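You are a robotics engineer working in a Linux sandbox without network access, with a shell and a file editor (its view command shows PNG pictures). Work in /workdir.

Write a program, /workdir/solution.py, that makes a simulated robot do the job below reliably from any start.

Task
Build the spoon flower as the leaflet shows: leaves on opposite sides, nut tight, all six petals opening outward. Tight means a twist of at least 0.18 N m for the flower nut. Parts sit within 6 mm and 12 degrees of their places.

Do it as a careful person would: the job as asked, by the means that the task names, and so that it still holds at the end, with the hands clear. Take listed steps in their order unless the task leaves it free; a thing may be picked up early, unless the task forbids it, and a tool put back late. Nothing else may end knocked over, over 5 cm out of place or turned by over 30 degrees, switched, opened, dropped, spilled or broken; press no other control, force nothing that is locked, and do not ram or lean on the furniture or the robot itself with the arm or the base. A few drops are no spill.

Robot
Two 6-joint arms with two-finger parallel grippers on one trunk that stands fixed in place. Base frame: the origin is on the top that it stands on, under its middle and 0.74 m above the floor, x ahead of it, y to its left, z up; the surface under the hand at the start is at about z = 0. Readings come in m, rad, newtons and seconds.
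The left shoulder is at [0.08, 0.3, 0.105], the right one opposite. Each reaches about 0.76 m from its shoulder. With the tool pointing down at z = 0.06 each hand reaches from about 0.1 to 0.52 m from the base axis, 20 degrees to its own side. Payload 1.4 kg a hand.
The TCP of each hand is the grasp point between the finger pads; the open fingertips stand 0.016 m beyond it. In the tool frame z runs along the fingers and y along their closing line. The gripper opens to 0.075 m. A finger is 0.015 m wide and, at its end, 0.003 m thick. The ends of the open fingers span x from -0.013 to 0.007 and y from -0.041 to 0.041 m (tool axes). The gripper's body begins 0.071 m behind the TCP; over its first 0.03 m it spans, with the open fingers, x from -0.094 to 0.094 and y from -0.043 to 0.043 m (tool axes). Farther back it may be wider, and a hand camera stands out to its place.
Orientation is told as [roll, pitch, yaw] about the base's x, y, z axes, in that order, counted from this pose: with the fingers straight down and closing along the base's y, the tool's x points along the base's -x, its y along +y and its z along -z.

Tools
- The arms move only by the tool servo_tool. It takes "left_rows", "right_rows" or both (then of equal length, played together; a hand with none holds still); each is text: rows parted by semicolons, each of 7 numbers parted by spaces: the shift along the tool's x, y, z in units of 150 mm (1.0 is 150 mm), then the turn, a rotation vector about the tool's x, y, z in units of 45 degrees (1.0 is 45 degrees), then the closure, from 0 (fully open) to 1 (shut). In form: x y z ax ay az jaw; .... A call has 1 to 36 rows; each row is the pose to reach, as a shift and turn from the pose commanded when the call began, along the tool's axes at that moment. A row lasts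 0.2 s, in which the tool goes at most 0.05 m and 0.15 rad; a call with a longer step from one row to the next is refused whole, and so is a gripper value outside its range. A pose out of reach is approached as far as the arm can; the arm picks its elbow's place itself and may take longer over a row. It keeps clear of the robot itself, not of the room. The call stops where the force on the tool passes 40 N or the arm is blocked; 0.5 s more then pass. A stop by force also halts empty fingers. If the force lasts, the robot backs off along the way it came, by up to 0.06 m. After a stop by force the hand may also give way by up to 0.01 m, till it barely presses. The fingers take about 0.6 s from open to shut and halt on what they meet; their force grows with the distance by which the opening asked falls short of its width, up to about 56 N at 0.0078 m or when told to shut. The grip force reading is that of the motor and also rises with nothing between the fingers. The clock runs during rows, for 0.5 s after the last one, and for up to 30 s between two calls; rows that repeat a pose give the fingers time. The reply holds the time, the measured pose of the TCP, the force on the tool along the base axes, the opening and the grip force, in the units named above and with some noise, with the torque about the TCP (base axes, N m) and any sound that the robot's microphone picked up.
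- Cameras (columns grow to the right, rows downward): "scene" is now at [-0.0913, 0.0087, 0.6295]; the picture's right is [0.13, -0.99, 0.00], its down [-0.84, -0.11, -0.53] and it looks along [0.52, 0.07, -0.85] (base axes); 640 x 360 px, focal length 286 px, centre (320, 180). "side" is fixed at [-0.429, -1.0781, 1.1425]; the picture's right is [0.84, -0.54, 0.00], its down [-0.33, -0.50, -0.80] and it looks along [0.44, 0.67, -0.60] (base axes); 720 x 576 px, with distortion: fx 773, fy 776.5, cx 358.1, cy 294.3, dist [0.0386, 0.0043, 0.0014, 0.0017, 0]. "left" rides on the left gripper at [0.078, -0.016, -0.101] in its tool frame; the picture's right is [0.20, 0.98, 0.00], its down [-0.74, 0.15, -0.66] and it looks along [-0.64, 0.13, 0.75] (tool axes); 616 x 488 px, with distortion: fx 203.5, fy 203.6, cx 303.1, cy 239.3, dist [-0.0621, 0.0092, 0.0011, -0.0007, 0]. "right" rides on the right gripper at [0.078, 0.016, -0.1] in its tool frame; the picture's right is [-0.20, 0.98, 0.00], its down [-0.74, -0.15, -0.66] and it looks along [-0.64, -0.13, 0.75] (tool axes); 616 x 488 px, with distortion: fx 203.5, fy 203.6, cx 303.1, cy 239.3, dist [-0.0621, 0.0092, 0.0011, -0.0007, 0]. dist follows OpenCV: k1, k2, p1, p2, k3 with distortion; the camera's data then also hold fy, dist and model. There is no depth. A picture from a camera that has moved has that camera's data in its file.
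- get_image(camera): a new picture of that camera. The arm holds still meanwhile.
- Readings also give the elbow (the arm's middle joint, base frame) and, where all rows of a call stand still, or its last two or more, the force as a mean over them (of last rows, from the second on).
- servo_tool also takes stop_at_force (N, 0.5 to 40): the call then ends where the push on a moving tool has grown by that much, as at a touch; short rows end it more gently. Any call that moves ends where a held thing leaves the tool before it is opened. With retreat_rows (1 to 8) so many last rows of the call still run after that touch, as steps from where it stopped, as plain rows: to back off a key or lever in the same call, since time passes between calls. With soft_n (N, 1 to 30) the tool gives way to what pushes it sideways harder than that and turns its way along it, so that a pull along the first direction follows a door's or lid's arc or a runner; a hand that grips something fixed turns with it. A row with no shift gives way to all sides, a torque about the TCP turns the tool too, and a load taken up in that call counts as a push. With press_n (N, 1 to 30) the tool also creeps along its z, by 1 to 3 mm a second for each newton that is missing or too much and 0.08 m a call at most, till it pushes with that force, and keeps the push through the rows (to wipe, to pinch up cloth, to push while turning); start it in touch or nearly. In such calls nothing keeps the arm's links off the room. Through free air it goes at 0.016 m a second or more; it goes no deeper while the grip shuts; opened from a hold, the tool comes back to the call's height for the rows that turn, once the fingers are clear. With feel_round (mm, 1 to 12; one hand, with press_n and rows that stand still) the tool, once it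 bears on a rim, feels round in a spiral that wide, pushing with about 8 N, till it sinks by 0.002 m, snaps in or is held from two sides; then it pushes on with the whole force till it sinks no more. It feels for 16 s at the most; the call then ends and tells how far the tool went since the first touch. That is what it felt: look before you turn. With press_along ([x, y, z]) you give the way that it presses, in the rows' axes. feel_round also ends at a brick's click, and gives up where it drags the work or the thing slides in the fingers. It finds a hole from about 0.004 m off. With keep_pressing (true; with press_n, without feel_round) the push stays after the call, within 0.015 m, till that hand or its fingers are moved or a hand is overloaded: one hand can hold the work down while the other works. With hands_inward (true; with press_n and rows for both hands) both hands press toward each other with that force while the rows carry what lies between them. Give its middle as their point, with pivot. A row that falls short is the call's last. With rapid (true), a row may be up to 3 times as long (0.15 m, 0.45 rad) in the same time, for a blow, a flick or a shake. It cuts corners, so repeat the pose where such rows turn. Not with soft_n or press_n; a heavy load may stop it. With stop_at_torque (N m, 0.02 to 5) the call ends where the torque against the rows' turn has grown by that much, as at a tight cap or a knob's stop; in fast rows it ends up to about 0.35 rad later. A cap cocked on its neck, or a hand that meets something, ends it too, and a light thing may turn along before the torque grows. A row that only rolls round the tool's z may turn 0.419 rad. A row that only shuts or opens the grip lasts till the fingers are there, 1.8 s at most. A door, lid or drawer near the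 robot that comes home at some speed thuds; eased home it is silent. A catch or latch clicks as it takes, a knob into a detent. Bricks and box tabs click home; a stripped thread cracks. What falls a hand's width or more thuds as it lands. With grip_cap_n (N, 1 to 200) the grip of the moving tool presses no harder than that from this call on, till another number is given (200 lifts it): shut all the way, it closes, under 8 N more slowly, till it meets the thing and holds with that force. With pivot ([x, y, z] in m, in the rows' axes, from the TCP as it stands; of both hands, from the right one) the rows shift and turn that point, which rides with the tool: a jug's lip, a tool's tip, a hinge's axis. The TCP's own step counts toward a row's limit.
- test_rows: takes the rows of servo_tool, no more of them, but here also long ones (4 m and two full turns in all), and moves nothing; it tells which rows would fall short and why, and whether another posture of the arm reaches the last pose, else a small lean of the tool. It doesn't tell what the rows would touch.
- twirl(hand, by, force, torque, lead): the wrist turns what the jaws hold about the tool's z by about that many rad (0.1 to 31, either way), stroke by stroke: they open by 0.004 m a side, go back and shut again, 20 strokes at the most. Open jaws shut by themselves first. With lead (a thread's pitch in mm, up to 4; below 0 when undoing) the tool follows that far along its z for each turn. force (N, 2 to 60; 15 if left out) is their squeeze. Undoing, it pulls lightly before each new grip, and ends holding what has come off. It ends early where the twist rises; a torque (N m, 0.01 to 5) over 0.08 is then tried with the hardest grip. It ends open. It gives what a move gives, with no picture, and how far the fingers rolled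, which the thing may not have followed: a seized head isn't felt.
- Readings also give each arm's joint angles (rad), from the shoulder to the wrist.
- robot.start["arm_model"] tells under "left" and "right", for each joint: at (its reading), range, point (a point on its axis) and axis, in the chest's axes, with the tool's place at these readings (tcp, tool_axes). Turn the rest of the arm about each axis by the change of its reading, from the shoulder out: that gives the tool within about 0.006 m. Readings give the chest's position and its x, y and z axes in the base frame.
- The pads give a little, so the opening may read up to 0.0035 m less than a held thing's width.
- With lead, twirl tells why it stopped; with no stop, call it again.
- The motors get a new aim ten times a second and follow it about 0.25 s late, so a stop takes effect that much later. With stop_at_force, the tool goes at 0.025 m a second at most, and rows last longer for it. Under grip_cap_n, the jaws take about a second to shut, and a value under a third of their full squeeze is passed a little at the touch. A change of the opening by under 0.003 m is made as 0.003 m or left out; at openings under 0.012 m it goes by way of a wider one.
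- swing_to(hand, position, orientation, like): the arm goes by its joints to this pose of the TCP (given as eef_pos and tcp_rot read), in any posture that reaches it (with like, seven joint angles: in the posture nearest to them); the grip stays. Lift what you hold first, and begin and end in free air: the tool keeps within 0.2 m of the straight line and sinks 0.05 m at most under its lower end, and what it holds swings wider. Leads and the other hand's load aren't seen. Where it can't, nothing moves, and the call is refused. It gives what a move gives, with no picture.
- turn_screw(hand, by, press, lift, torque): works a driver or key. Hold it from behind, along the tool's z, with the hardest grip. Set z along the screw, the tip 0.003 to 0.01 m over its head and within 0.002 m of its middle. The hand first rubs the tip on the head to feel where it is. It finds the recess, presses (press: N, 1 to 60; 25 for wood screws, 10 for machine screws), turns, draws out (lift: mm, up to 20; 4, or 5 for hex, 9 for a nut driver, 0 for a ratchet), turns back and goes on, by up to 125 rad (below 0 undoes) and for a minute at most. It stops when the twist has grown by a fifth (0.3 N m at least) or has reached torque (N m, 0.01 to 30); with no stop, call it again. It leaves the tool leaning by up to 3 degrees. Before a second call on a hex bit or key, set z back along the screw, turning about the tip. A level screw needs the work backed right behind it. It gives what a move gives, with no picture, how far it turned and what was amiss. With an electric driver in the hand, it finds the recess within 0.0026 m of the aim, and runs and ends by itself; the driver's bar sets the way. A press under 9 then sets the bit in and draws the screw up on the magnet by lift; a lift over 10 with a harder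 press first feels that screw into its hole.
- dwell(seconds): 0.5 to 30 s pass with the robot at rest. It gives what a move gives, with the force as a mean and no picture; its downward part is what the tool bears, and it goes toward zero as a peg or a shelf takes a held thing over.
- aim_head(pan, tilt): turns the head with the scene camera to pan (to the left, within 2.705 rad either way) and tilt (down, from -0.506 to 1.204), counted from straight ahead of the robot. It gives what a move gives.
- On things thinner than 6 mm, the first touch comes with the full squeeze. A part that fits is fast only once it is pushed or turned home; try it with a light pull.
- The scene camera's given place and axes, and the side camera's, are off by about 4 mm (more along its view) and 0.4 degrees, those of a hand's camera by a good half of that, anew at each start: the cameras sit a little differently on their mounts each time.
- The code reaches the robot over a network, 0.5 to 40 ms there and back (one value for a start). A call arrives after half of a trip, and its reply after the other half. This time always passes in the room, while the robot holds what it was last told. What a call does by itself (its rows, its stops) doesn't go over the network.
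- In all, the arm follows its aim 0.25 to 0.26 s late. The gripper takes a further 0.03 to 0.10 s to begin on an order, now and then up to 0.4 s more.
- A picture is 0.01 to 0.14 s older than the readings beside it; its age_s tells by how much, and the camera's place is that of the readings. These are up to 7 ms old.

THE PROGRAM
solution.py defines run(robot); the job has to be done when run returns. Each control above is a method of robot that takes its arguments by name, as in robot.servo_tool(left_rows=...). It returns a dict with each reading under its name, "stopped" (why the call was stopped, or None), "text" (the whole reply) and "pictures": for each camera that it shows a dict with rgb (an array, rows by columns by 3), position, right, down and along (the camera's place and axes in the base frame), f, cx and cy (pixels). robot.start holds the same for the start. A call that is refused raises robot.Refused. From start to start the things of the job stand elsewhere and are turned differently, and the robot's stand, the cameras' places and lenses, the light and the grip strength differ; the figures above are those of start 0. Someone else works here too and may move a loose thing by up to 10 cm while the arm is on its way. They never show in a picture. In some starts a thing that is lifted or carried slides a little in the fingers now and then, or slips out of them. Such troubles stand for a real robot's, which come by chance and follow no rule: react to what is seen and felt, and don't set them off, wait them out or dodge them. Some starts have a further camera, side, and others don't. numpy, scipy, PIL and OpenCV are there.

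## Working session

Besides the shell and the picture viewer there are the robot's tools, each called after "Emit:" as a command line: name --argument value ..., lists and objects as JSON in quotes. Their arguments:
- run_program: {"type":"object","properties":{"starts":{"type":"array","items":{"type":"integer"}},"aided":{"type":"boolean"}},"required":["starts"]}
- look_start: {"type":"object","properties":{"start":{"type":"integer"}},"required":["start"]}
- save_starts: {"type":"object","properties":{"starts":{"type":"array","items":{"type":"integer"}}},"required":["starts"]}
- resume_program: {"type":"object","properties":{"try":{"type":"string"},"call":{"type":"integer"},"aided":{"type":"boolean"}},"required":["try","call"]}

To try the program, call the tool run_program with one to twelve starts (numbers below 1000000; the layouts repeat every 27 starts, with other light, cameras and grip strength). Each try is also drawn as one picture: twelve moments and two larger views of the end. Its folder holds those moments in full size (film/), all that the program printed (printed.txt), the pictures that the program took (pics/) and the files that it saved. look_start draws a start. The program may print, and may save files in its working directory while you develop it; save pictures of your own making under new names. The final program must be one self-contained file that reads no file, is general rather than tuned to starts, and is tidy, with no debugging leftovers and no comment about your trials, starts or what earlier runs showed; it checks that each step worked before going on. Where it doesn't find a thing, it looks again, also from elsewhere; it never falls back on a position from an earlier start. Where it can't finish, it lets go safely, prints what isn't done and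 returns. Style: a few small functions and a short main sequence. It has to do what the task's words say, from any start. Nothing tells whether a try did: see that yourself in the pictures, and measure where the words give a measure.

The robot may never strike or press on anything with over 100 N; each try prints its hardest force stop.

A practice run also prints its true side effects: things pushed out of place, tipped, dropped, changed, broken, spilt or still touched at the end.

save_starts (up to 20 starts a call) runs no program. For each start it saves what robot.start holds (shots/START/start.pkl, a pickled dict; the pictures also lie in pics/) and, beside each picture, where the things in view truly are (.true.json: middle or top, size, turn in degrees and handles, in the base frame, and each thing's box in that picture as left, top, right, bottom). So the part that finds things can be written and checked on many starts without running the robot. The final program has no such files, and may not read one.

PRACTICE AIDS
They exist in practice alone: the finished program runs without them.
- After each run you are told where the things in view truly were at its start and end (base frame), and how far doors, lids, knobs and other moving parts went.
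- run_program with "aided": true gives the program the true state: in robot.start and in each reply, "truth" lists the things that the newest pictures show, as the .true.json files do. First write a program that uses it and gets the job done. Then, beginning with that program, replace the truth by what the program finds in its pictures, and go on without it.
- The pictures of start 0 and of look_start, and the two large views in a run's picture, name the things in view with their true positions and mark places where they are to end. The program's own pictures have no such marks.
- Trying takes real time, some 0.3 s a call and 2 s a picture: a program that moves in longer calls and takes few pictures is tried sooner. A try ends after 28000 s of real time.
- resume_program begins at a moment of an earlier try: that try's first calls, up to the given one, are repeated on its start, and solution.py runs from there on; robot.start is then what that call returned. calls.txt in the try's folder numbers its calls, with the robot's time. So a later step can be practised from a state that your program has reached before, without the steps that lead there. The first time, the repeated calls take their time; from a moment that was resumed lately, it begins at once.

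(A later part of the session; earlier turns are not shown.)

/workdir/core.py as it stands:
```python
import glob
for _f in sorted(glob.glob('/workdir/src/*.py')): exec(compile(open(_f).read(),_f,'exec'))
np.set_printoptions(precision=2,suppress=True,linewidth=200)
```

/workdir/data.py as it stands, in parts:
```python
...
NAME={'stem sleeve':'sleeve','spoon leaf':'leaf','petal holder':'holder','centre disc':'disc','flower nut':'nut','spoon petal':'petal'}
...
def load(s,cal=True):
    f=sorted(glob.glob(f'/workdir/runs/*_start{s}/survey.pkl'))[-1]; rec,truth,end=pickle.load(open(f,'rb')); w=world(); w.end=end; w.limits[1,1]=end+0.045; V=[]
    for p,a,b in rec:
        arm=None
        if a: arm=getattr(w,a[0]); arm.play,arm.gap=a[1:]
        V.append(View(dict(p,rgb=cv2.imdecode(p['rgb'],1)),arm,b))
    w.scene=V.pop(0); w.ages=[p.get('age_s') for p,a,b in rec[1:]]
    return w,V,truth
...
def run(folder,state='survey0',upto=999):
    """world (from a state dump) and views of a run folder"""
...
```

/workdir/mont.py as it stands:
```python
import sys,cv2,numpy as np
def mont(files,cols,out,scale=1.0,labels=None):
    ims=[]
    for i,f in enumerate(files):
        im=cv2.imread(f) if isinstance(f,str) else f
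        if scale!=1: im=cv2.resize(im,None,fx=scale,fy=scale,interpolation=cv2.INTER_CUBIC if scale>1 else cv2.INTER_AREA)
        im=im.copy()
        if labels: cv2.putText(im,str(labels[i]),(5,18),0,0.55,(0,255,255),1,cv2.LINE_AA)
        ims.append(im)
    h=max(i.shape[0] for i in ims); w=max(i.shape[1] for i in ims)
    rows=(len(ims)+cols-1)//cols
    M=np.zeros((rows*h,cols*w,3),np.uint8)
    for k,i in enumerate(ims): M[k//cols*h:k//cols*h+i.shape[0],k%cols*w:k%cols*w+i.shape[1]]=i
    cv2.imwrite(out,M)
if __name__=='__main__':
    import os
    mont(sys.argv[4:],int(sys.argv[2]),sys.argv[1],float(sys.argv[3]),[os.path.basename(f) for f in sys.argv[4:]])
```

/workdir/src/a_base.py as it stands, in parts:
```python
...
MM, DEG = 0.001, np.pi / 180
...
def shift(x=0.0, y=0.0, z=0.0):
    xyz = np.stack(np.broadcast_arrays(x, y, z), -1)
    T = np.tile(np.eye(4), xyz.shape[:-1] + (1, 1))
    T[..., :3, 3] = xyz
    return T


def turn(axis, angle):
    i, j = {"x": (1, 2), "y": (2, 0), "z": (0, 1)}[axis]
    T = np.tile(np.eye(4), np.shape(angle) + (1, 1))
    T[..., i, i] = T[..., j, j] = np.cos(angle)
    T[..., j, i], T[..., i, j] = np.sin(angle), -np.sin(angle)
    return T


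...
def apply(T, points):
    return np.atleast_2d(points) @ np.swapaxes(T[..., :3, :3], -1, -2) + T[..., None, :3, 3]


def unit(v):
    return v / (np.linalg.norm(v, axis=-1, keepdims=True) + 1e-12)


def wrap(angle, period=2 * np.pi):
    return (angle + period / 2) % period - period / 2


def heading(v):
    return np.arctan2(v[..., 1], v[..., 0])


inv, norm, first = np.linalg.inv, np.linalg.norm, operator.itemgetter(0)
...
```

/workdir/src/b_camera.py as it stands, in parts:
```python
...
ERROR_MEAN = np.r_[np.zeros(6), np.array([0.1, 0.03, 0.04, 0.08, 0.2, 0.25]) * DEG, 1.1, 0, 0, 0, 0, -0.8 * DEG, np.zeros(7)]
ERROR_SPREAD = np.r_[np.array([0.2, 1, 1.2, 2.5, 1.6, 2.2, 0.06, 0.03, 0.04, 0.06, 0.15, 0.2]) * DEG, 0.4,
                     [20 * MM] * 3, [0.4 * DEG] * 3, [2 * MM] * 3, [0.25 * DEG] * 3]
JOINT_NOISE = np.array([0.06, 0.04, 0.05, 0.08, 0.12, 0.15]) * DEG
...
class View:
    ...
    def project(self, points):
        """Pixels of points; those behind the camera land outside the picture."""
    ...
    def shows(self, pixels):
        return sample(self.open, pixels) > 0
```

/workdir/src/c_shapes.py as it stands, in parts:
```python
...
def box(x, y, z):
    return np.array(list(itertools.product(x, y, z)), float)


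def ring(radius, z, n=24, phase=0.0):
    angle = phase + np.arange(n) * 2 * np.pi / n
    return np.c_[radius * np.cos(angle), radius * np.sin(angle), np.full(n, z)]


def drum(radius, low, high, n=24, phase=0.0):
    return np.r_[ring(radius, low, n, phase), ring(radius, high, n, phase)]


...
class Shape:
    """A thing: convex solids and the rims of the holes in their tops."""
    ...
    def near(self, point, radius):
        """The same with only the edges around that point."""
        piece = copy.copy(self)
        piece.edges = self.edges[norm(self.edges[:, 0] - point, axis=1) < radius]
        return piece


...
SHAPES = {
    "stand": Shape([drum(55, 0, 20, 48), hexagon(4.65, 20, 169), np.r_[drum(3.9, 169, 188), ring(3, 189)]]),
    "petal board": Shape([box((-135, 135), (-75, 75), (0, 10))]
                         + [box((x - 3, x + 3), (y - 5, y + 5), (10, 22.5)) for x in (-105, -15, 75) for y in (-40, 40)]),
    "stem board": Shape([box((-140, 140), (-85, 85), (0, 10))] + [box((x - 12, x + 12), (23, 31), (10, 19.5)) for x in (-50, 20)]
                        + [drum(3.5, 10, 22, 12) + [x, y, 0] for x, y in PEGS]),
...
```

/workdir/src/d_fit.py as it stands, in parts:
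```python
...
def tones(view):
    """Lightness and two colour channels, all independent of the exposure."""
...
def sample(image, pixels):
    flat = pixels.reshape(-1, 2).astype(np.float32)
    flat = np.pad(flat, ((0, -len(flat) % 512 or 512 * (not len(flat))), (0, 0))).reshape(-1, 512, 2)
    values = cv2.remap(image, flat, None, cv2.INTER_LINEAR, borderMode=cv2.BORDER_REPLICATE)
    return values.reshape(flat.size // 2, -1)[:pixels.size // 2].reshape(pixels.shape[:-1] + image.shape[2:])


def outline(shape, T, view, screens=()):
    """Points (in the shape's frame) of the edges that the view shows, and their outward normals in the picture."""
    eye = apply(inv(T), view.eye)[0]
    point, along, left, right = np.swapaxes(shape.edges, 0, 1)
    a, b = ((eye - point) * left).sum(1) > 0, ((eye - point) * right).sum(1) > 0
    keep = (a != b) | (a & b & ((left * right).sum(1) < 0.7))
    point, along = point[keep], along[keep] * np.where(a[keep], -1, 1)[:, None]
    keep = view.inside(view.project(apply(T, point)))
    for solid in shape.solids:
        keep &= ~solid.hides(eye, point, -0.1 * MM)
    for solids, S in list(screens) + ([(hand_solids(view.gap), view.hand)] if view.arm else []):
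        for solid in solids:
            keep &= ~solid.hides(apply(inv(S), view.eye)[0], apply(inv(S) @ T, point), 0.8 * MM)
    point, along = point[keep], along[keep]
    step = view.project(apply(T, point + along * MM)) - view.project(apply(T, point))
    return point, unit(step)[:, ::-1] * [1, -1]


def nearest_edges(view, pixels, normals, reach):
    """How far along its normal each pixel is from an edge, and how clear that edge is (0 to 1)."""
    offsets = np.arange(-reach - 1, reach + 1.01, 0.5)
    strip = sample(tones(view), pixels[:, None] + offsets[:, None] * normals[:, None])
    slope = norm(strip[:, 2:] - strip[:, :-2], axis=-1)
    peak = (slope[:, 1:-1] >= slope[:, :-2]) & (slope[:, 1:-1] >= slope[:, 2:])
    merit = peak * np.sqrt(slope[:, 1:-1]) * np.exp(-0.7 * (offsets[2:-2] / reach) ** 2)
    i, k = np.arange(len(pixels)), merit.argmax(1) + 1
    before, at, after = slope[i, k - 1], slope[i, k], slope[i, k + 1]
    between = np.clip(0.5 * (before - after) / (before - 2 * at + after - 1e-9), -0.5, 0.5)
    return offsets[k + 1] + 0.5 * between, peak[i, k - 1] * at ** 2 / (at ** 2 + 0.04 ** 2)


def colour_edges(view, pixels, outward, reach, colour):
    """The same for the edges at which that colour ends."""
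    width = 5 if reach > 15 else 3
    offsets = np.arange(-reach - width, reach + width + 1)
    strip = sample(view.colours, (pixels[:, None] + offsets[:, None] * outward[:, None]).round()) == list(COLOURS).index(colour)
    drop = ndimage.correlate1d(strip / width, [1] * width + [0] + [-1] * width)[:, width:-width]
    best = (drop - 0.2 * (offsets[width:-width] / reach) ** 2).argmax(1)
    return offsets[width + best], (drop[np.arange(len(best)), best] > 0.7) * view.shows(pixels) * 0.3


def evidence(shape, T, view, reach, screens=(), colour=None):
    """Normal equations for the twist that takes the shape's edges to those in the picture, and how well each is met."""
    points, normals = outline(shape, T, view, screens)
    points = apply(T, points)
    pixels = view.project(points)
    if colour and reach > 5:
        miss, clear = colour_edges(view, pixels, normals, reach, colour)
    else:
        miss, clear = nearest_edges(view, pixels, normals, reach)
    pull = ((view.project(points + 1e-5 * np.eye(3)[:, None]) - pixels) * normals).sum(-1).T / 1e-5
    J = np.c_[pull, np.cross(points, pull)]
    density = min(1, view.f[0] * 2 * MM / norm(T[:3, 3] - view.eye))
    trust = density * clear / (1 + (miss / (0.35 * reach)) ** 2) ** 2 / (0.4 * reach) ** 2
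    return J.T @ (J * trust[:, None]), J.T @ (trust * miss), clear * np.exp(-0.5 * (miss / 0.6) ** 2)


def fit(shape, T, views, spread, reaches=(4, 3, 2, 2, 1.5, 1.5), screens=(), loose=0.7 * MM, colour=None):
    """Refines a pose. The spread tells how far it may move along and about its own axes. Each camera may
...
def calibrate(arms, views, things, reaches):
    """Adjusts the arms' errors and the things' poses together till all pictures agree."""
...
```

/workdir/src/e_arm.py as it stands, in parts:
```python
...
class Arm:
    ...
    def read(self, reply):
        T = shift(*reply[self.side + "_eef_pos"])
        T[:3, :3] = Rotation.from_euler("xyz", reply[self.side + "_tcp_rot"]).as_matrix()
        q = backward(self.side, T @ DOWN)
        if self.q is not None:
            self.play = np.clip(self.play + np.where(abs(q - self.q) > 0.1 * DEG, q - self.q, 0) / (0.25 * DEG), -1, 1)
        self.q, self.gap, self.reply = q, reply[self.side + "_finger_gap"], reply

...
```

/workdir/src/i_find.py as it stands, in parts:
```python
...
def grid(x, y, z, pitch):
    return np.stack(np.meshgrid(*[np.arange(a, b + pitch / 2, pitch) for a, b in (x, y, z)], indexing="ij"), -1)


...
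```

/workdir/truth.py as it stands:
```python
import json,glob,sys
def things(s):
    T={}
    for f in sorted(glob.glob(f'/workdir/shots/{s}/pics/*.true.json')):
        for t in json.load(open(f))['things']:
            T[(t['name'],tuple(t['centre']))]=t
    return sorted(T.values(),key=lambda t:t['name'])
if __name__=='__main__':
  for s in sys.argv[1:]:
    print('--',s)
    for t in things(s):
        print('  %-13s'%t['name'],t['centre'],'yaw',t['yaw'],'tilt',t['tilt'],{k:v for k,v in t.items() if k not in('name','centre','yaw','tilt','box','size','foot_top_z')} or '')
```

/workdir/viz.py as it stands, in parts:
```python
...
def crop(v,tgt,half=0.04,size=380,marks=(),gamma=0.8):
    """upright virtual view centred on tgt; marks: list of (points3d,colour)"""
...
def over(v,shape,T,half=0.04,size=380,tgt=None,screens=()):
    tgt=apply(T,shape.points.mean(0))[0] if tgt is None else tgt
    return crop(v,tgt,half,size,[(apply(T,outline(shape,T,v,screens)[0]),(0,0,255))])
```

View /workdir/v/a.png

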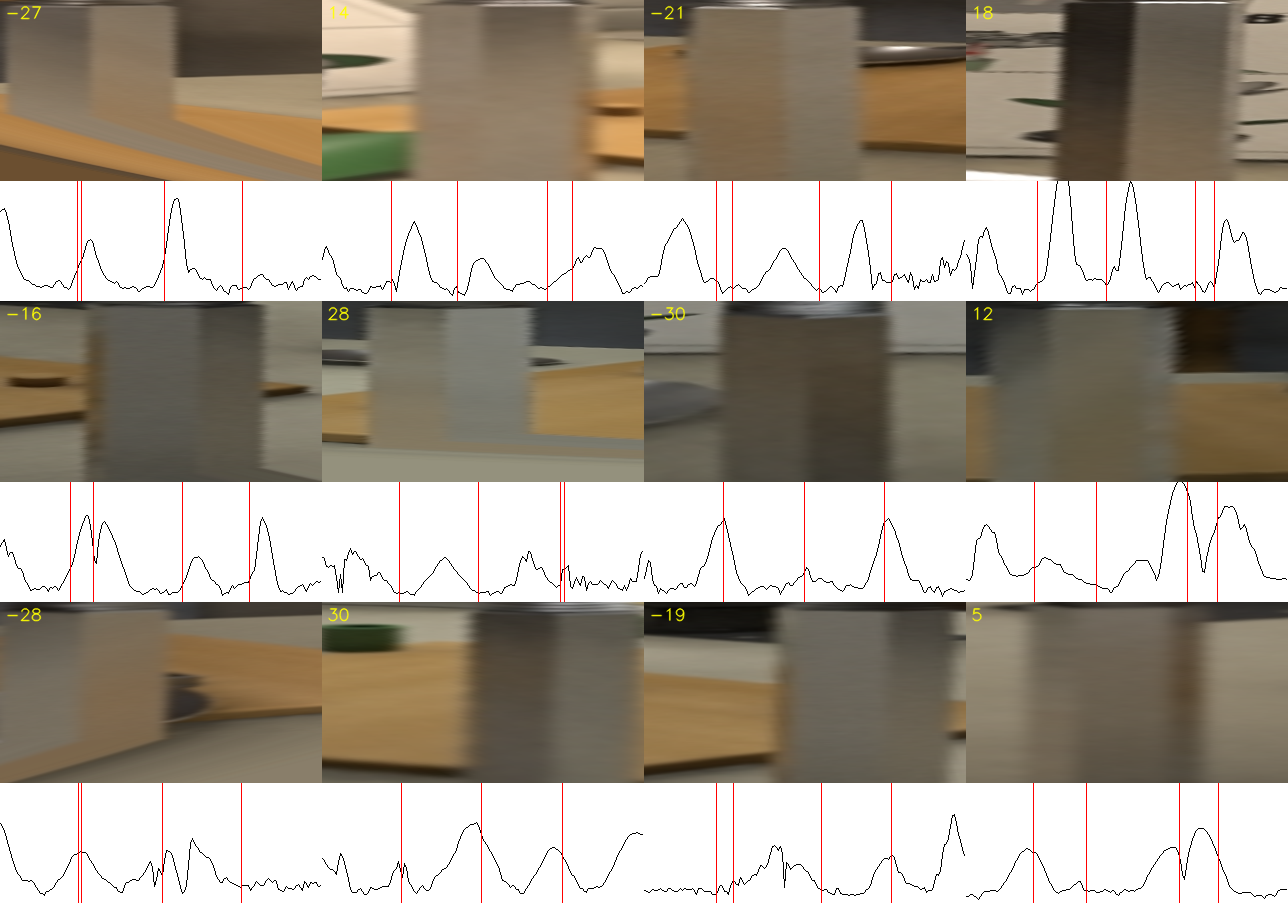

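```bash
cd /workdir; python3 - <<'EOF'
import re
p='src/d_fit.py'; s=open(p).read()
old=s[s.index('def nearest_edges'):s.index('def colour_edges')]
new='''def slopes(view, pixels, normals, reach):
    """Offsets along the normals, and how sharply the tone changes there."""
    offsets = np.arange(-reach - 1, reach + 1.01, 0.5)
    strip = sample(tones(view), pixels[:, None] + offsets[:, None] * normals[:, None])
    return offsets[1:-1], norm(strip[:, 2:] - strip[:, :-2], axis=-1)


def nearest_edges(view, pixels, normals, reach):
    """How far along its normal each pixel is from an edge, and how clear that edge is (0 to 1)."""
    offsets, slope = slopes(view, pixels, normals, reach)
    peak = (slope[:, 1:-1] >= slope[:, :-2]) & (slope[:, 1:-1] >= slope[:, 2:])
    merit = peak * np.sqrt(slope[:, 1:-1]) * np.exp(-0.7 * (offsets[1:-1] / reach) ** 2)
    i, k = np.arange(len(pixels)), merit.argmax(1) + 1
    before, at, after = slope[i, k - 1], slope[i, k], slope[i, k + 1]
    between = np.clip(0.5 * (before - after) / (before - 2 * at + after - 1e-9), -0.5, 0.5)
    return offsets[k] + 0.5 * between, peak[i, k - 1] * at ** 2 / (at ** 2 + 0.04 ** 2)


def shifted_edges(view, pixels, normals, reach):
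    """The same for the one shift of all the pixels that lays them best on edges."""
    offsets, slope = slopes(view, pixels, normals, reach)
    shifts = np.mgrid[-reach:reach + 1, -reach:reach + 1].reshape(2, -1)
    miss = normals @ shifts[:, norm(shifts, axis=0) <= reach]
    met = np.take_along_axis(slope / (slope + 0.06), np.round(2 * (miss - offsets[0])).astype(int), 1)
    best = (met - 0.1 * (miss / reach) ** 2).sum(0).argmax()
    return miss[:, best], met[:, best]


'''
s=s.replace(old,new)
s=s.replace('''    if colour and reach > 5:
        miss, clear = colour_edges(view, pixels, normals, reach, colour)
    else:
        miss, clear = nearest_edges(view, pixels, normals, reach)
''','''    if reach > 5 and colour and hasattr(view, "colours"):
        miss, clear = colour_edges(view, pixels, normals, reach, colour)
    else:
        miss, clear = (shifted_edges if reach > 5 else nearest_edges)(view, pixels, normals, reach)
''')
open(p,'w').write(s)
EOF
cat > t1.py <<'EOF'
from data import *
import data,sys
def resid(w,V,shape,T):
    out=[]
    for v in V:
        F,met=fit(shape,T,[v],[5*MM]*3+[1e-4]*3,(12,12,6,4,3,2,1.5),loose=1e-5); d=(F-T)[:3,3]; r=unit(T[:3,3]+[0,0,.16]-v.eye); x=unit(np.cross(r,[0,0,1])); y=np.cross(x,r)
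        out.append(f'{v.arm.side[0]}({d@x/MM:.1f},{d@y/MM:.1f};{met.mean():.2f})')
    return ' '.join(out)
for f in sys.argv[1:]:
    w,V=data.run(f); V=V[1:]; near=V[-4:]; up=w.stand.shape.near([0,0,.16],.06)
    w.stand.T=shift(*w.stand.T[:3,3])@turn('z',-np.pi/2)
    print(f,'before',resid(w,near,up,w.stand.T),w.stand.T[:3,3]/MM)
    calibrate(w.arms,V,w.parts,(4,3,2,2,1.5)); print('  old   ',resid(w,near,up,w.stand.T),w.stand.T[:3,3]/MM)
    e0=[a.errors for a in w.arms]
    calibrate(w.arms,V,w.parts,(12,10,8,6,6,4,3,2,2,1.5)); print('  new   ',resid(w,near,up,w.stand.T),w.stand.T[:3,3]/MM)
    print('  noise/prior',np.array([norm(v.noise/JOINT_NOISE) for v in V]).round(1))
    for a,e in zip(w.arms,e0): print('  z',((a.errors-ERROR_MEAN)/ERROR_SPREAD).round(1))
    print('  met',[round(float(np.mean(np.concatenate([evidence(p.shape,p.T,v,1.5)[2] for v in V if norm(v.eye-p.middle)<.4]))),2) for p in w.parts])
EOF
export OMP_NUM_THREADS=1; (python3 t1.py 039_start17 039_start3 > /tmp/a.txt & python3 t1.py 039_start5; wait; cat /tmp/a.txt)
```

```text
039_start5 before r(0.1,-0.2;0.36) l(3.5,0.5;0.64) l(2.8,-0.2;0.50) r(-0.6,2.7;0.58) [311.93  43.98  -0.57]
  old    r(0.1,-0.0;0.37) l(-0.1,2.3;0.45) l(3.0,0.2;0.50) r(-0.1,2.7;0.59) [311.99  44.23  -0.51]
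  new    r(-0.0,0.5;0.61) l(-0.0,2.5;0.72) l(-0.0,0.1;0.53) r(0.0,1.5;0.59) [308.93  45.21  -1.03]
  noise/prior [1.6 2.5 1.4 2.9 1.7 2.  0.8 1.8 2.4 2.3 1.6 1.  2.8 1.8 1.7 1.1 1.9 1.6 2.  2.9 1.6 1.2 1.2 2.  1.6 2.1 3.4 1.7 2.5 1.1 2.2 1.8 1.7 2.1 1.  1.4 2.3 1.1 2.  1.5 1.9 0.9 2.  1.9 1.7 1.7 3.1 2.9 1.6
 1.5 1.2 1.1]
  z [ 0.  -0.  -0.4  1.  -0.   0.1  0.6  0.5 -0.8 -0.7 -0.9 -0.7 -0.8  0.5 -0.  -0.1 -0.5  0.7  0.  -0.2  0.2 -0.8 -1.2  0.2  0.8]
  z [ 0.1  0.5 -0.3  0.5  0.2 -2.1  0.6 -0.3 -0.9 -0.7 -0.8 -1.1 -0.5  0.2  0.2  0.   0.1 -1.1  0.3 -0.3 -0.6  0.7 -1.2  0.5 -1.1]
  met [0.42, 0.6, 0.52, 0.45, 0.63, 0.55, 0.54, 0.45, 0.5, 0.63, 0.61, 0.52, 0.51, 0.47, 0.42, 0.6]
039_start17 before l(0.5,0.4;0.46) l(1.2,0.5;0.50) r(-1.7,-0.5;0.61) r(1.2,1.0;0.58) [360.53  45.37  -0.58]
  old    l(0.1,0.9;0.42) l(0.7,0.3;0.53) r(-1.5,0.2;0.60) r(0.3,0.9;0.63) [359.88  45.04  -0.41]
  new    l(0.2,0.7;0.30) l(-0.0,0.8;0.54) r(-0.0,0.3;0.63) r(0.0,1.3;0.75) [358.43  45.11  -0.6 ]
  noise/prior [1.2 1.5 3.3 1.7 3.2 2.7 1.1 2.6 0.6 2.  1.9 2.1 1.9 1.7 1.8 1.8 1.6 2.1 2.  2.6 2.3 1.6 1.5 2.3 1.1 0.7 2.1 2.2 1.8 1.6 2.3 1.8 2.1 1.4 5.8 2.5 1.4 1.1]
  z [-0.2 -0.1 -0.3 -1.2 -0.1 -1.2  0.7 -0.1 -0.9 -0.3 -1.3 -0.5  0.3 -0.7  0.1  0.1 -0.3  0.5 -0.3  0.9 -1.  -0.1  0.2  0.   0.6]
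  z [-0.   0.3 -0.4  0.8 -0.2 -0.4  1.1 -0.  -1.1 -1.  -0.7 -1.  -0.4  0.3 -0.  -0.  -0.1 -0.4 -0.   0.1 -0.5  1.3 -0.2  0.9  0.3]
  met [0.47, 0.63, 0.56, 0.54, 0.62, 0.58, 0.63, 0.63, 0.59, 0.6, 0.72, 0.66, 0.76, 0.63, 0.3, 0.7, 0.7]
039_start3 before l(0.6,1.4;0.65) r(-1.6,0.0;0.68) l(0.0,-0.8;0.73) r(-2.1,-1.3;0.68) [359.86  95.43  -0.06]
  old    l(0.8,1.2;0.63) r(-1.4,0.0;0.63) l(-0.0,-0.2;0.71) r(-1.9,-0.7;0.67) [359.49  95.32   0.03]
  new    l(-0.0,0.8;0.68) r(-0.0,0.1;0.70) l(-0.1,1.0;0.72) r(0.1,-0.7;0.69) [358.19  95.29   0.03]
  noise/prior [2.3 2.6 2.3 2.5 1.9 2.2 1.8 2.9 1.4 1.5 0.8 2.  1.4 3.3 3.1 1.8 1.2 1.6 1.5 1.2 2.2 2.9 1.3 1.2 2.2 3.6 1.4 1.1 1.9 1.8 0.9 0.  2.1 2.5 1.6 2.8 1.3 1.1]
  z [ 0.1  0.2 -0.6 -0.2 -0.2  1.1  0.4  0.8 -0.7 -0.4 -1.1 -1.1 -0.1 -0.3 -0.1 -0.1 -0.3 -0.5  0.3  1.6 -0.9 -2.4 -0.4 -1.4  0.1]
  z [-0.1  0.6 -1.1  0.4 -0.5 -1.3 -0.3  0.2 -1.  -0.7 -1.4 -0.9  0.3 -0.  -0.  -0.   0.3 -0.6 -0.2  0.5 -1.  -2.6  0.4  0.3 -0.4]
  met [0.52, 0.69, 0.63, 0.56, 0.67, 0.66, 0.65, 0.59, 0.66, 0.71, 0.71, 0.73, 0.72, 0.65, 0.69, 0.73]
```

```bash
cd /workdir; cat > t1.py <<'EOF'
from data import *
import data,sys
NM=dict(NAME,**{'flower stand':'stand','stem parts board':'stem board','petal board':'petal board'})
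def err(w):
    return np.array([(p.middle-min([t['centre'] for t in w.truth if NM.get(t['name'])==p.kind],key=lambda c:norm(p.middle-c)))/MM for p in w.parts])
for f in sys.argv[1:]:
    w,V=data.run(f); V=V[1:]; near=V[-4:]
    w.stand.T=shift(*w.stand.T[:3,3])@turn('z',-np.pi/2)
    print(f); print(err(w).T.round(1))
    calibrate(w.arms,V,w.parts,(12,10,8,6,6,4,3,2,2,1.5)); print(err(w).T.round(1))
    for name,sh in ('base',w.stand.shape.near([0,0,0],.06)),('mid',w.stand.shape.near([0,0,.08],.04)),('top',w.stand.shape.near([0,0,.16],.04)):
        T,met=fit(sh,w.stand.T,V[:24],[5*MM]*3+[1e-4]*3,loose=1*MM); print(name,(T-w.stand.T)[:3,3]/MM,met.mean(),len(met))
EOF
export OMP_NUM_THREADS=1; (python3 t1.py 039_start17 039_start3 > /tmp/a.txt & python3 t1.py 039_start5; wait; cat /tmp/a.txt)
```

```text
039_start5
[[ 1.9 -0.8  0.3 -2.1 -0.7 -0.7 -1.1 -2.1  0.1 -2.9 -1.6 -0.8 -0.7 -0.6 -2.1 -0.3]
 [-1.  -0.8  0.7  0.9  1.6  2.7  2.2  1.6  0.5  0.7 -0.4 -0.8 -1.6 -0.3  0.4  0. ]
 [-1.1  0.4 -0.6 -0.4  0.9  0.9  0.3  0.7  0.4  0.6  0.8  1.1  2.1  2.3  0.3  0.6]]
[[-1.1 -1.  -0.2 -1.9 -0.9 -1.  -1.  -1.7 -0.5 -2.6 -1.4 -1.2 -0.9 -0.6 -1.7 -1.1]
 [ 0.2 -0.5  0.3  0.8  1.3  1.9  1.5  1.3  0.2  0.9  0.1 -0.1 -1.  -0.5  0.8  0.1]
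 [-1.6  0.8 -0.5  1.2  1.   1.5  1.6  1.7  1.8  1.6  1.7  2.2  2.3  2.7  1.3  1.5]]
base [-0.02 -0.05 -0.82] 0.5791500586228451 6444
mid [-0.01 -0.04 -0.  ] 0.5509038804086687 2680
top [-0.3  -0.05  5.03] 0.4815351504554241 1827
039_start17
[[ 0.5 -1.2 -2.  -0.6 -1.4 -0.9 -2.1 -1.8 -0.7 -2.2 -1.5 -1.6 -1.4 -1.2 -1.3 -0.8 -1.2]
 [ 0.4 -0.4  0.7 -1.5  0.6  2.9 -0.  -0.   0.2  0.3  0.1  0.8 -1.2 -0.9 -0.8 -0.9  0.2]
 [-1.1  0.3 -0.4 -0.   1.5 -1.2  0.7  0.8  1.2  0.9 -0.2  0.7  0.5  1.4  1.3  0.2  0.6]]
[[-1.6 -1.  -2.3 -0.4 -1.3 -2.1 -2.4 -1.7 -0.9 -2.1 -1.2 -1.7 -1.  -1.1 -1.2 -0.5 -1.1]
 [ 0.1 -0.2  0.5 -0.2  0.6  1.6 -0.  -0.1  0.2  0.1 -0.2  1.2 -0.9 -0.3 -0.  -0.1  0.2]
 [-1.4  0.6 -0.4  1.1  1.4  0.5  1.8  1.9  1.4  1.6  0.9  0.9  1.7  1.4  1.9  1.5  1.3]]
base [-0.12  0.07 -1.35] 0.6221060849187079 6507
mid [-0.   -0.06 -0.02] 0.6135179430759375 2461
top [-0.08 -0.26  3.82] 0.6359888190280653 2237
039_start3
[[-0.1 -1.9 -2.5 -1.8 -3.1 -2.2 -2.3 -3.3 -2.8 -1.2 -1.2 -2.8 -1.9 -1.9 -1.3 -2.3]
 [ 0.4 -0.4  1.  -0.8  0.1 -0.7  0.5  1.5  1.1 -1.2  0.3 -0.5 -0.6 -1.2 -0.2 -0.3]
 [-0.6  0.1 -0.8  0.6  1.4  1.2  1.1  2.2  1.8  0.6  0.   0.9  1.3  1.2  1.3  0.9]]
[[-2.  -1.9 -2.3 -1.9 -3.  -2.2 -2.1 -2.2 -2.6 -1.2 -1.2 -2.7 -1.9 -2.  -1.2 -2.2]
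 [ 0.2 -0.3  0.8 -0.7  0.1 -0.5  0.4  1.2  0.6 -1.2  0.4 -0.4 -0.4 -0.8 -0.2 -0.1]
 [-0.6  0.3 -0.9  1.   1.5  1.5  1.2  1.3  2.   0.5  0.2  1.   1.5  1.5  1.2  0.8]]
base [-0.1  -0.04 -1.21] 0.6473647126500922 7155
mid [0.08 0.   0.02] 0.6526657238045387 2865
top [ 0.08 -0.01  2.53] 0.6380741051321182 2400
```

```bash
cd /workdir; cat > t1.py <<'EOF'
from data import *
import data,sys,viz
from mont import mont
w,V=data.run('039_start3'); V=V[1:]
w.stand.T=shift(*w.stand.T[:3,3])@turn('z',-np.pi/2)
calibrate(w.arms,V,w.parts,(12,10,8,6,6,4,3,2,2,1.5))
pickle.dump((w,V),open('/tmp/w3.pkl','wb'))
p=apply(w.stand.T,[0,0,.01])[0]
C=sorted([v for v in V if v.shows(v.project(p))],key=lambda v:norm(v.eye-p))[:4]
I=[viz.crop(v,p,0.07,420) for v in C[:3]]+[viz.over(v,w.stand.shape,w.stand.T,0.07,420,p) for v in C[:3]]
mont(I,3,'v/a.png')
EOF
python3 t1.py
```

```text
(no output)
```

View /workdir/v/a.png

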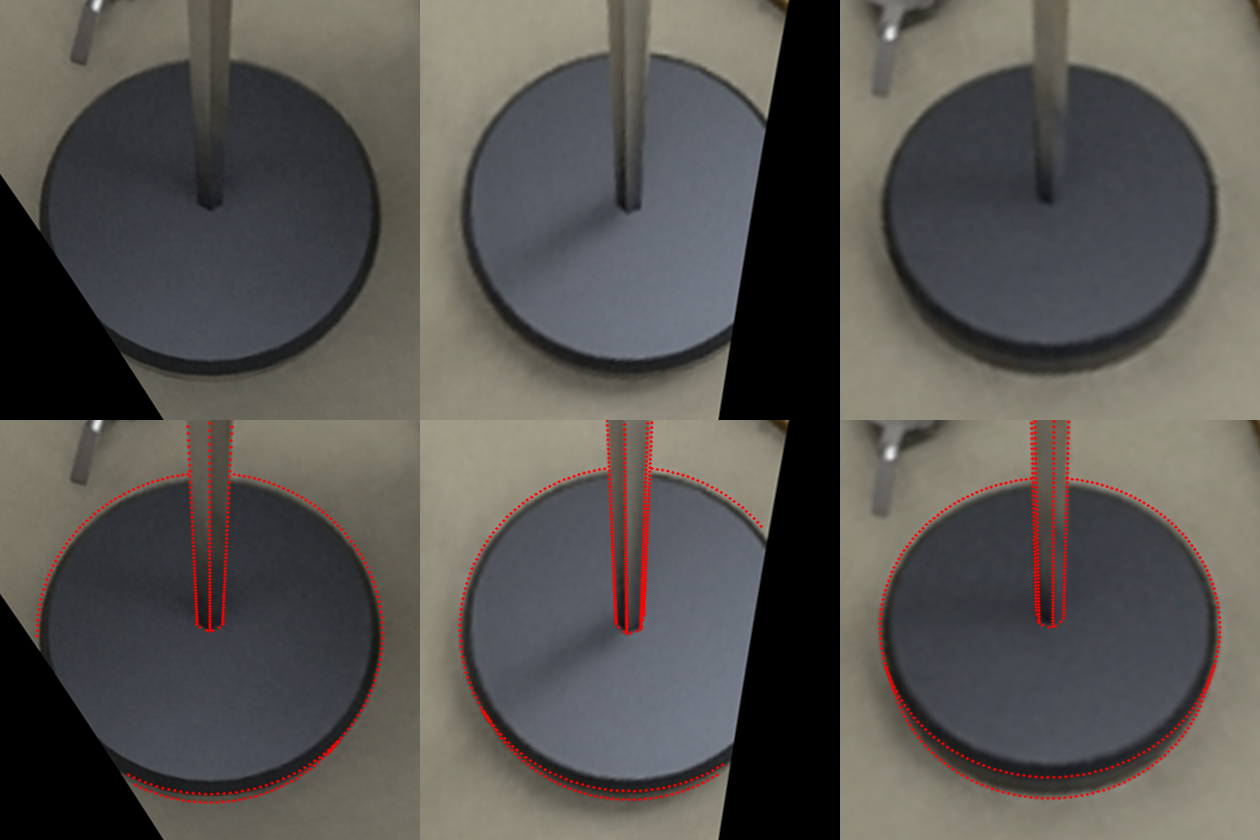

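```bash
cd /workdir; sed -i 's/((left \* right).sum(1) < 0.7))/((left * right).sum(1) < 0.8))/' src/d_fit.py; cat > t1.py <<'EOF'
from data import *
import data,sys,viz
w,V=pickle.load(open('/tmp/w3.pkl','rb'))
p=apply(w.stand.T,[0,0,.01])[0]
C=sorted([v for v in V if v.shows(v.project(p))],key=lambda v:norm(v.eye-p))[:12]
for R in 55,:
  for r in 51,52,53,54:
    for h in 15,16,17,18,19:
        sh=Shape([np.r_[drum(R,0,h,48),ring(r,20,48)]])
        T,met=fit(sh,w.stand.T,C,[3*MM]*3+[1e-4]*3,loose=0.5*MM); print(R,r,h,T[:3,3]/MM,round(met.mean(),2),len(met))
EOF
python3 t1.py
```

```text
55 51 15 [358.08  95.2    1.14] 0.74 4478
55 51 16 [357.97  95.2    0.67] 0.72 4513
55 51 17 [357.85  95.2    0.22] 0.69 4576
55 51 18 [357.83  95.15  -0.35] 0.75 3057
55 51 19 [357.78  95.12  -1.05] 0.72 3078
55 52 15 [358.14  95.24   1.26] 0.8 3470
55 52 16 [358.08  95.21   0.97] 0.8 3662
55 52 17 [357.99  95.2    0.5 ] 0.75 4498
55 52 18 [357.84  95.15  -0.36] 0.75 3053
55 52 19 [357.78  95.12  -1.05] 0.72 3078
55 53 15 [358.21  95.19   1.29] 0.73 3204
55 53 16 [358.17  95.16   1.15] 0.74 3348
55 53 17 [358.13  95.15   0.76] 0.74 3552
55 53 18 [357.94  95.17  -0.05] 0.64 4503
55 53 19 [357.78  95.12  -1.05] 0.72 3078
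55 54 15 [358.15  95.13  -0.06] 0.62 3402
55 54 16 [358.13  95.15  -0.02] 0.63 3435
55 54 17 [358.14  95.15   0.  ] 0.64 3585
55 54 18 [358.08  95.11  -0.05] 0.66 3874
55 54 19 [357.86  95.13  -1.56] 0.63 5044
```

```bash
cd /workdir; sed -i 's/((left \* right).sum(1) < 0.8))/((left * right).sum(1) < 0.7))/' src/d_fit.py; sed -i 's/Shape(\[drum(55, 0, 20, 48), hexagon(4.65, 20, 169)/Shape([np.r_[drum(55, 0, 16, 48), ring(52, 20, 48)], hexagon(4.65, 20, 169)/' src/c_shapes.py; cat > t1.py <<'EOF'
from data import *
import data,sys,viz
from mont import mont
w,V=pickle.load(open('/tmp/w3.pkl','rb'))
for t in w.truth:
    if 'board' in t['name'] or 'stand' in t['name']: print(t)
I=[]
for b,c in (w.parts[1],[-.135,-.08,.005]),(w.parts[1],[.135,.08,.005]),(w.parts[2],[-.13,-.07,.005]),(w.parts[2],[.13,.07,.005]):
    p=apply(b.T,c)[0]; out=lambda v:(unit(v.eye-p)@b.T[:3,:3])[:2]@unit(np.array(c[:2]))
    C=sorted([v for v in V if v.shows(v.project(p)) and out(v)>0.3],key=lambda v:norm(v.eye-p))
    if C: I+=[viz.crop(C[0],p,0.03,320),viz.over(C[0],b.shape,b.T,0.03,320,p)]
mont(I,4,'v/a.png')
for b,(x,y) in zip(w.parts[1:3],((140,85),(135,75))):
  for h in 9,10,11,12:
    for d in -0.5,0,0.5:
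        T,met=fit(Shape([box((-x-d,x+d),(-y-d,y+d),(0,h))]),b.T,V[:24],[3*MM]*3+[0.01]*3,loose=0.5*MM); print(b.kind,h,d,T[:3,3]/MM,round(met.mean(),3))
EOF
python3 t1.py
```

```text
{'name': 'flower stand', 'centre': [0.36, 0.095, 0.095], 'size': [0.11, 0.11, 0.189], 'yaw': -90.0, 'tilt': 0, 'foot_top_z': [0.0, 0.189]}
{'name': 'petal board', 'centre': [0.37, 0.28, 0.012], 'size': [0.15, 0.27, 0.023], 'yaw': -90.0, 'tilt': 0, 'foot_top_z': [0.0, 0.023]}
{'name': 'stem parts board', 'centre': [0.375, -0.085, 0.011], 'size': [0.17, 0.28, 0.022], 'yaw': -90.0, 'tilt': 0, 'foot_top_z': [0.0, 0.022]}
stem board 9 -0.5 [373.04 -85.17   1.36] 0.843
stem board 9 0 [372.93 -85.16   1.41] 0.842
stem board 9 0.5 [372.83 -85.15   1.47] 0.836
stem board 10 -0.5 [373.08 -85.17   0.38] 0.81
stem board 10 0 [372.96 -85.18   0.42] 0.806
stem board 10 0.5 [372.82 -85.16   0.5 ] 0.801
stem board 11 -0.5 [373.15 -85.17  -0.53] 0.777
stem board 11 0 [373.02 -85.19  -0.61] 0.776
stem board 11 0.5 [372.85 -85.17  -0.51] 0.769
stem board 12 -0.5 [373.09 -85.21  -1.08] 0.752
stem board 12 0 [373.08 -85.14  -1.52] 0.754
stem board 12 0.5 [372.92 -85.18  -1.59] 0.745
petal board 9 -0.5 [367.35 280.62   0.82] 0.808
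petal board 9 0 [367.36 280.66   0.81] 0.809
petal board 9 0.5 [367.35 280.68   0.81] 0.809
petal board 10 -0.5 [367.46 280.69  -0.15] 0.75
petal board 10 0 [367.43 280.7   -0.13] 0.751
petal board 10 0.5 [367.46 280.71  -0.21] 0.75
petal board 11 -0.5 [367.55 280.78  -1.11] 0.713
petal board 11 0 [367.51 280.74  -1.11] 0.714
petal board 11 0.5 [367.46 280.73  -1.08] 0.711
petal board 12 -0.5 [367.46 280.79  -1.48] 0.696
petal board 12 0 [367.55 280.77  -2.07] 0.693
petal board 12 0.5 [367.53 280.76  -2.08] 0.691
```

View /workdir/v/a.png

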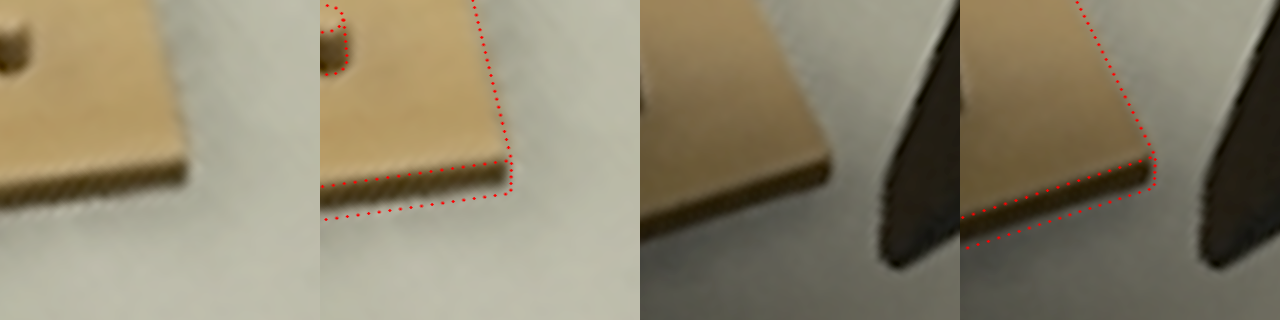

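```bash
cd /workdir; cat > t1.py <<'EOF'
from truth import things
import collections
C=collections.Counter()
for s in range(27):
    for t in things(s):
        if t['name'] in('stem sleeve','flower nut','centre disc','petal holder') : C[t['name'],t['centre'][2],t['tilt']]+=1
print(sorted(C.items()))
from data import *
w,V=pickle.load(open('/tmp/w3.pkl','rb'))
for b,(x,y) in zip(w.parts[1:3],((140,85),(135,75))):
  for h in 7,7.5,8,8.5:
        T,met=fit(Shape([box((-x,x),(-y,y),(0,h))]),b.T,V[:24],[3*MM]*3+[0.01]*3,loose=0.5*MM); print(b.kind,h,T[:3,3]/MM,round(met.mean(),3))
EOF
python3 t1.py
```

```text
[(('centre disc', 0.004, 0), 19), (('centre disc', 0.009, 20), 1), (('centre disc', 0.009, 22), 1), (('centre disc', 0.01, 23), 1), (('centre disc', 0.011, 26), 1), (('centre disc', 0.013, 37), 1), (('centre disc', 0.014, 0), 3), (('flower nut', 0.013, 0), 27), (('petal holder', 0.009, 0), 20), (('petal holder', 0.017, 19), 1), (('petal holder', 0.019, 0), 6), (('stem sleeve', 0.008, 90), 3), (('stem sleeve', 0.018, 0), 60), (('stem sleeve', 0.028, 0), 18)]
stem board 7 [372.99 -85.17   3.12] 0.872
stem board 7.5 [372.96 -85.16   2.73] 0.871
stem board 8 [372.94 -85.16   2.33] 0.866
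stem board 8.5 [372.93 -85.15   1.89] 0.857
petal board 7 [367.57 280.66   2.46] 0.878
petal board 7.5 [367.51 280.65   2.05] 0.873
petal board 8 [367.43 280.63   1.67] 0.86
petal board 8.5 [367.37 280.64   1.26] 0.838
```

```bash
cd /workdir; sed -i 's/box((-135, 135), (-75, 75), (0, 10))/box((-135, 135), (-75, 75), (1.5, 9))/; s/box((-140, 140), (-85, 85), (0, 10))/box((-140, 140), (-85, 85), (1.5, 9))/' src/c_shapes.py
cat > t1.py <<'EOF'
from data import *
import data,sys
NM=dict(NAME,**{'flower stand':'stand','stem parts board':'stem board','petal board':'petal board'})
def err(w):
    return np.array([(p.middle-min([t['centre'] for t in w.truth if NM.get(t['name'])==p.kind],key=lambda c:norm(p.middle-c)))/MM for p in w.parts])
def flats(stand, views):
    turns, cells = np.arange(-30, 30) * DEG, grid((0, 0), (-7 * MM, 7 * MM), (0.135, 0.166), 0.1 * MM)[0]
    merit = np.zeros(len(turns))
    for view in views:
        bearing = heading(apply(inv(stand), view.eye)[0])
        profile = sample(tones(view), view.project(apply(stand @ turn("z", bearing), cells)))
        step = np.median(norm(np.gradient(ndimage.uniform_filter1d(profile,30,1),axis=0),axis=-1),1)**0.5
        step = step-ndimage.gaussian_filter1d(step,8)
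        a=wrap(turns - bearing, np.pi / 3)[:, None] + np.array([-90, -30, 30, 90]) * DEG
        d=norm(apply(inv(stand), view.eye)[0,:2])
        corners = 4.65 * MM * np.sin(a)/(1-4.65*MM*np.cos(a)/d)
        wt=np.minimum(1,np.minimum(np.diff(corners,prepend=-1),np.diff(corners,append=1))/(2*MM)+0.5)
        m=(wt*np.interp(np.arange(-1,1.01,.1)[:,None,None]*MM+corners,cells[:,0,1],step)).sum(-1).max(0)
        merit+=m; print('   view',round(wrap(-bearing,np.pi/3)/DEG),turns[m.argmax()]/DEG,np.ptp(m).round(3))
    return turns[merit.argmax()]
for f in sys.argv[1:]:
    w,V=data.run(f); V=V[1:]; near=V[-4:]
    w.stand.T=shift(*w.stand.T[:3,3])@turn('z',-np.pi/2)
    for p in w.parts[:3]: p.T[2,3]=0
    calibrate(w.arms,V,w.parts,(12,10,8,6,6,4,3,2,2,1.5)); print(f);print(err(w).T.round(1))
    w.stand.T=shift(*w.stand.T[:3,3])@turn('z',-np.pi/2)
    print(flats(w.stand.T,near)/DEG)
    pickle.dump((w,V),open(f'/tmp/w{f[9:]}.pkl','wb'))
EOF
export OMP_NUM_THREADS=1; (python3 t1.py 039_start17 039_start3 > /tmp/a.txt & python3 t1.py 039_start5; wait; cat /tmp/a.txt)
```

```text
039_start5
[[-1.  -1.1 -0.4 -1.9 -1.  -1.  -1.1 -1.8 -0.4 -2.7 -1.4 -1.3 -1.  -0.4 -1.7 -0.8]
 [ 0.2 -0.4  0.1  0.8  1.3  1.9  1.4  1.2  0.3  0.7 -0.  -0.  -0.9 -0.6  0.7  0.2]
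 [-0.7  1.  -0.  -0.3 -0.4  0.1  0.2  0.4  0.2  0.  -0.   0.6  0.7  0.7 -0.2 -0.2]]
   view 29 -4.0 0.139
   view -28 -7.0 0.125
   view -17 3.0 0.113
   view 5 1.0 0.08
3.0
039_start17
[[-1.3 -1.3 -2.5 -0.6 -1.4 -2.2 -2.4 -1.7 -1.  -2.2 -1.2 -1.7 -1.1 -1.1 -1.3 -0.6 -1.2]
 [ 0.1 -0.2  0.2 -0.   0.6  1.5 -0.1 -0.2  0.2  0.2 -0.3  1.2 -0.8 -0.4  0.1  0.   0.2]
 [-0.5  0.8 -0.1 -0.4  0.1 -0.7  0.4  0.7 -0.2  0.6 -0.3 -0.6  0.3 -0.1  0.6  0.2 -0. ]]
   view -27 -3.0 0.171
   view 15 -2.0 0.115
   view -22 0.0 0.131
   view 19 -3.0 0.443
-3.0
039_start3
[[-1.8 -2.  -2.4 -1.9 -3.  -2.2 -2.2 -2.4 -2.7 -1.1 -1.3 -2.7 -1.9 -2.  -1.3 -2.3]
 [ 0.3 -0.2  0.6 -0.6  0.1 -0.5  0.4  1.   0.6 -1.2  0.5 -0.4 -0.3 -0.8 -0.1 -0.1]
 [-0.6  0.9 -0.1 -0.   0.4  0.4  0.4  0.5  1.1 -0.6 -0.8 -0.1  0.4  0.5  0.1 -0.2]]
   view -15 0.0 0.196
   view 27 -4.0 0.194
   view -30 -8.0 0.159
   view 10 -5.0 0.107
-2.0
```

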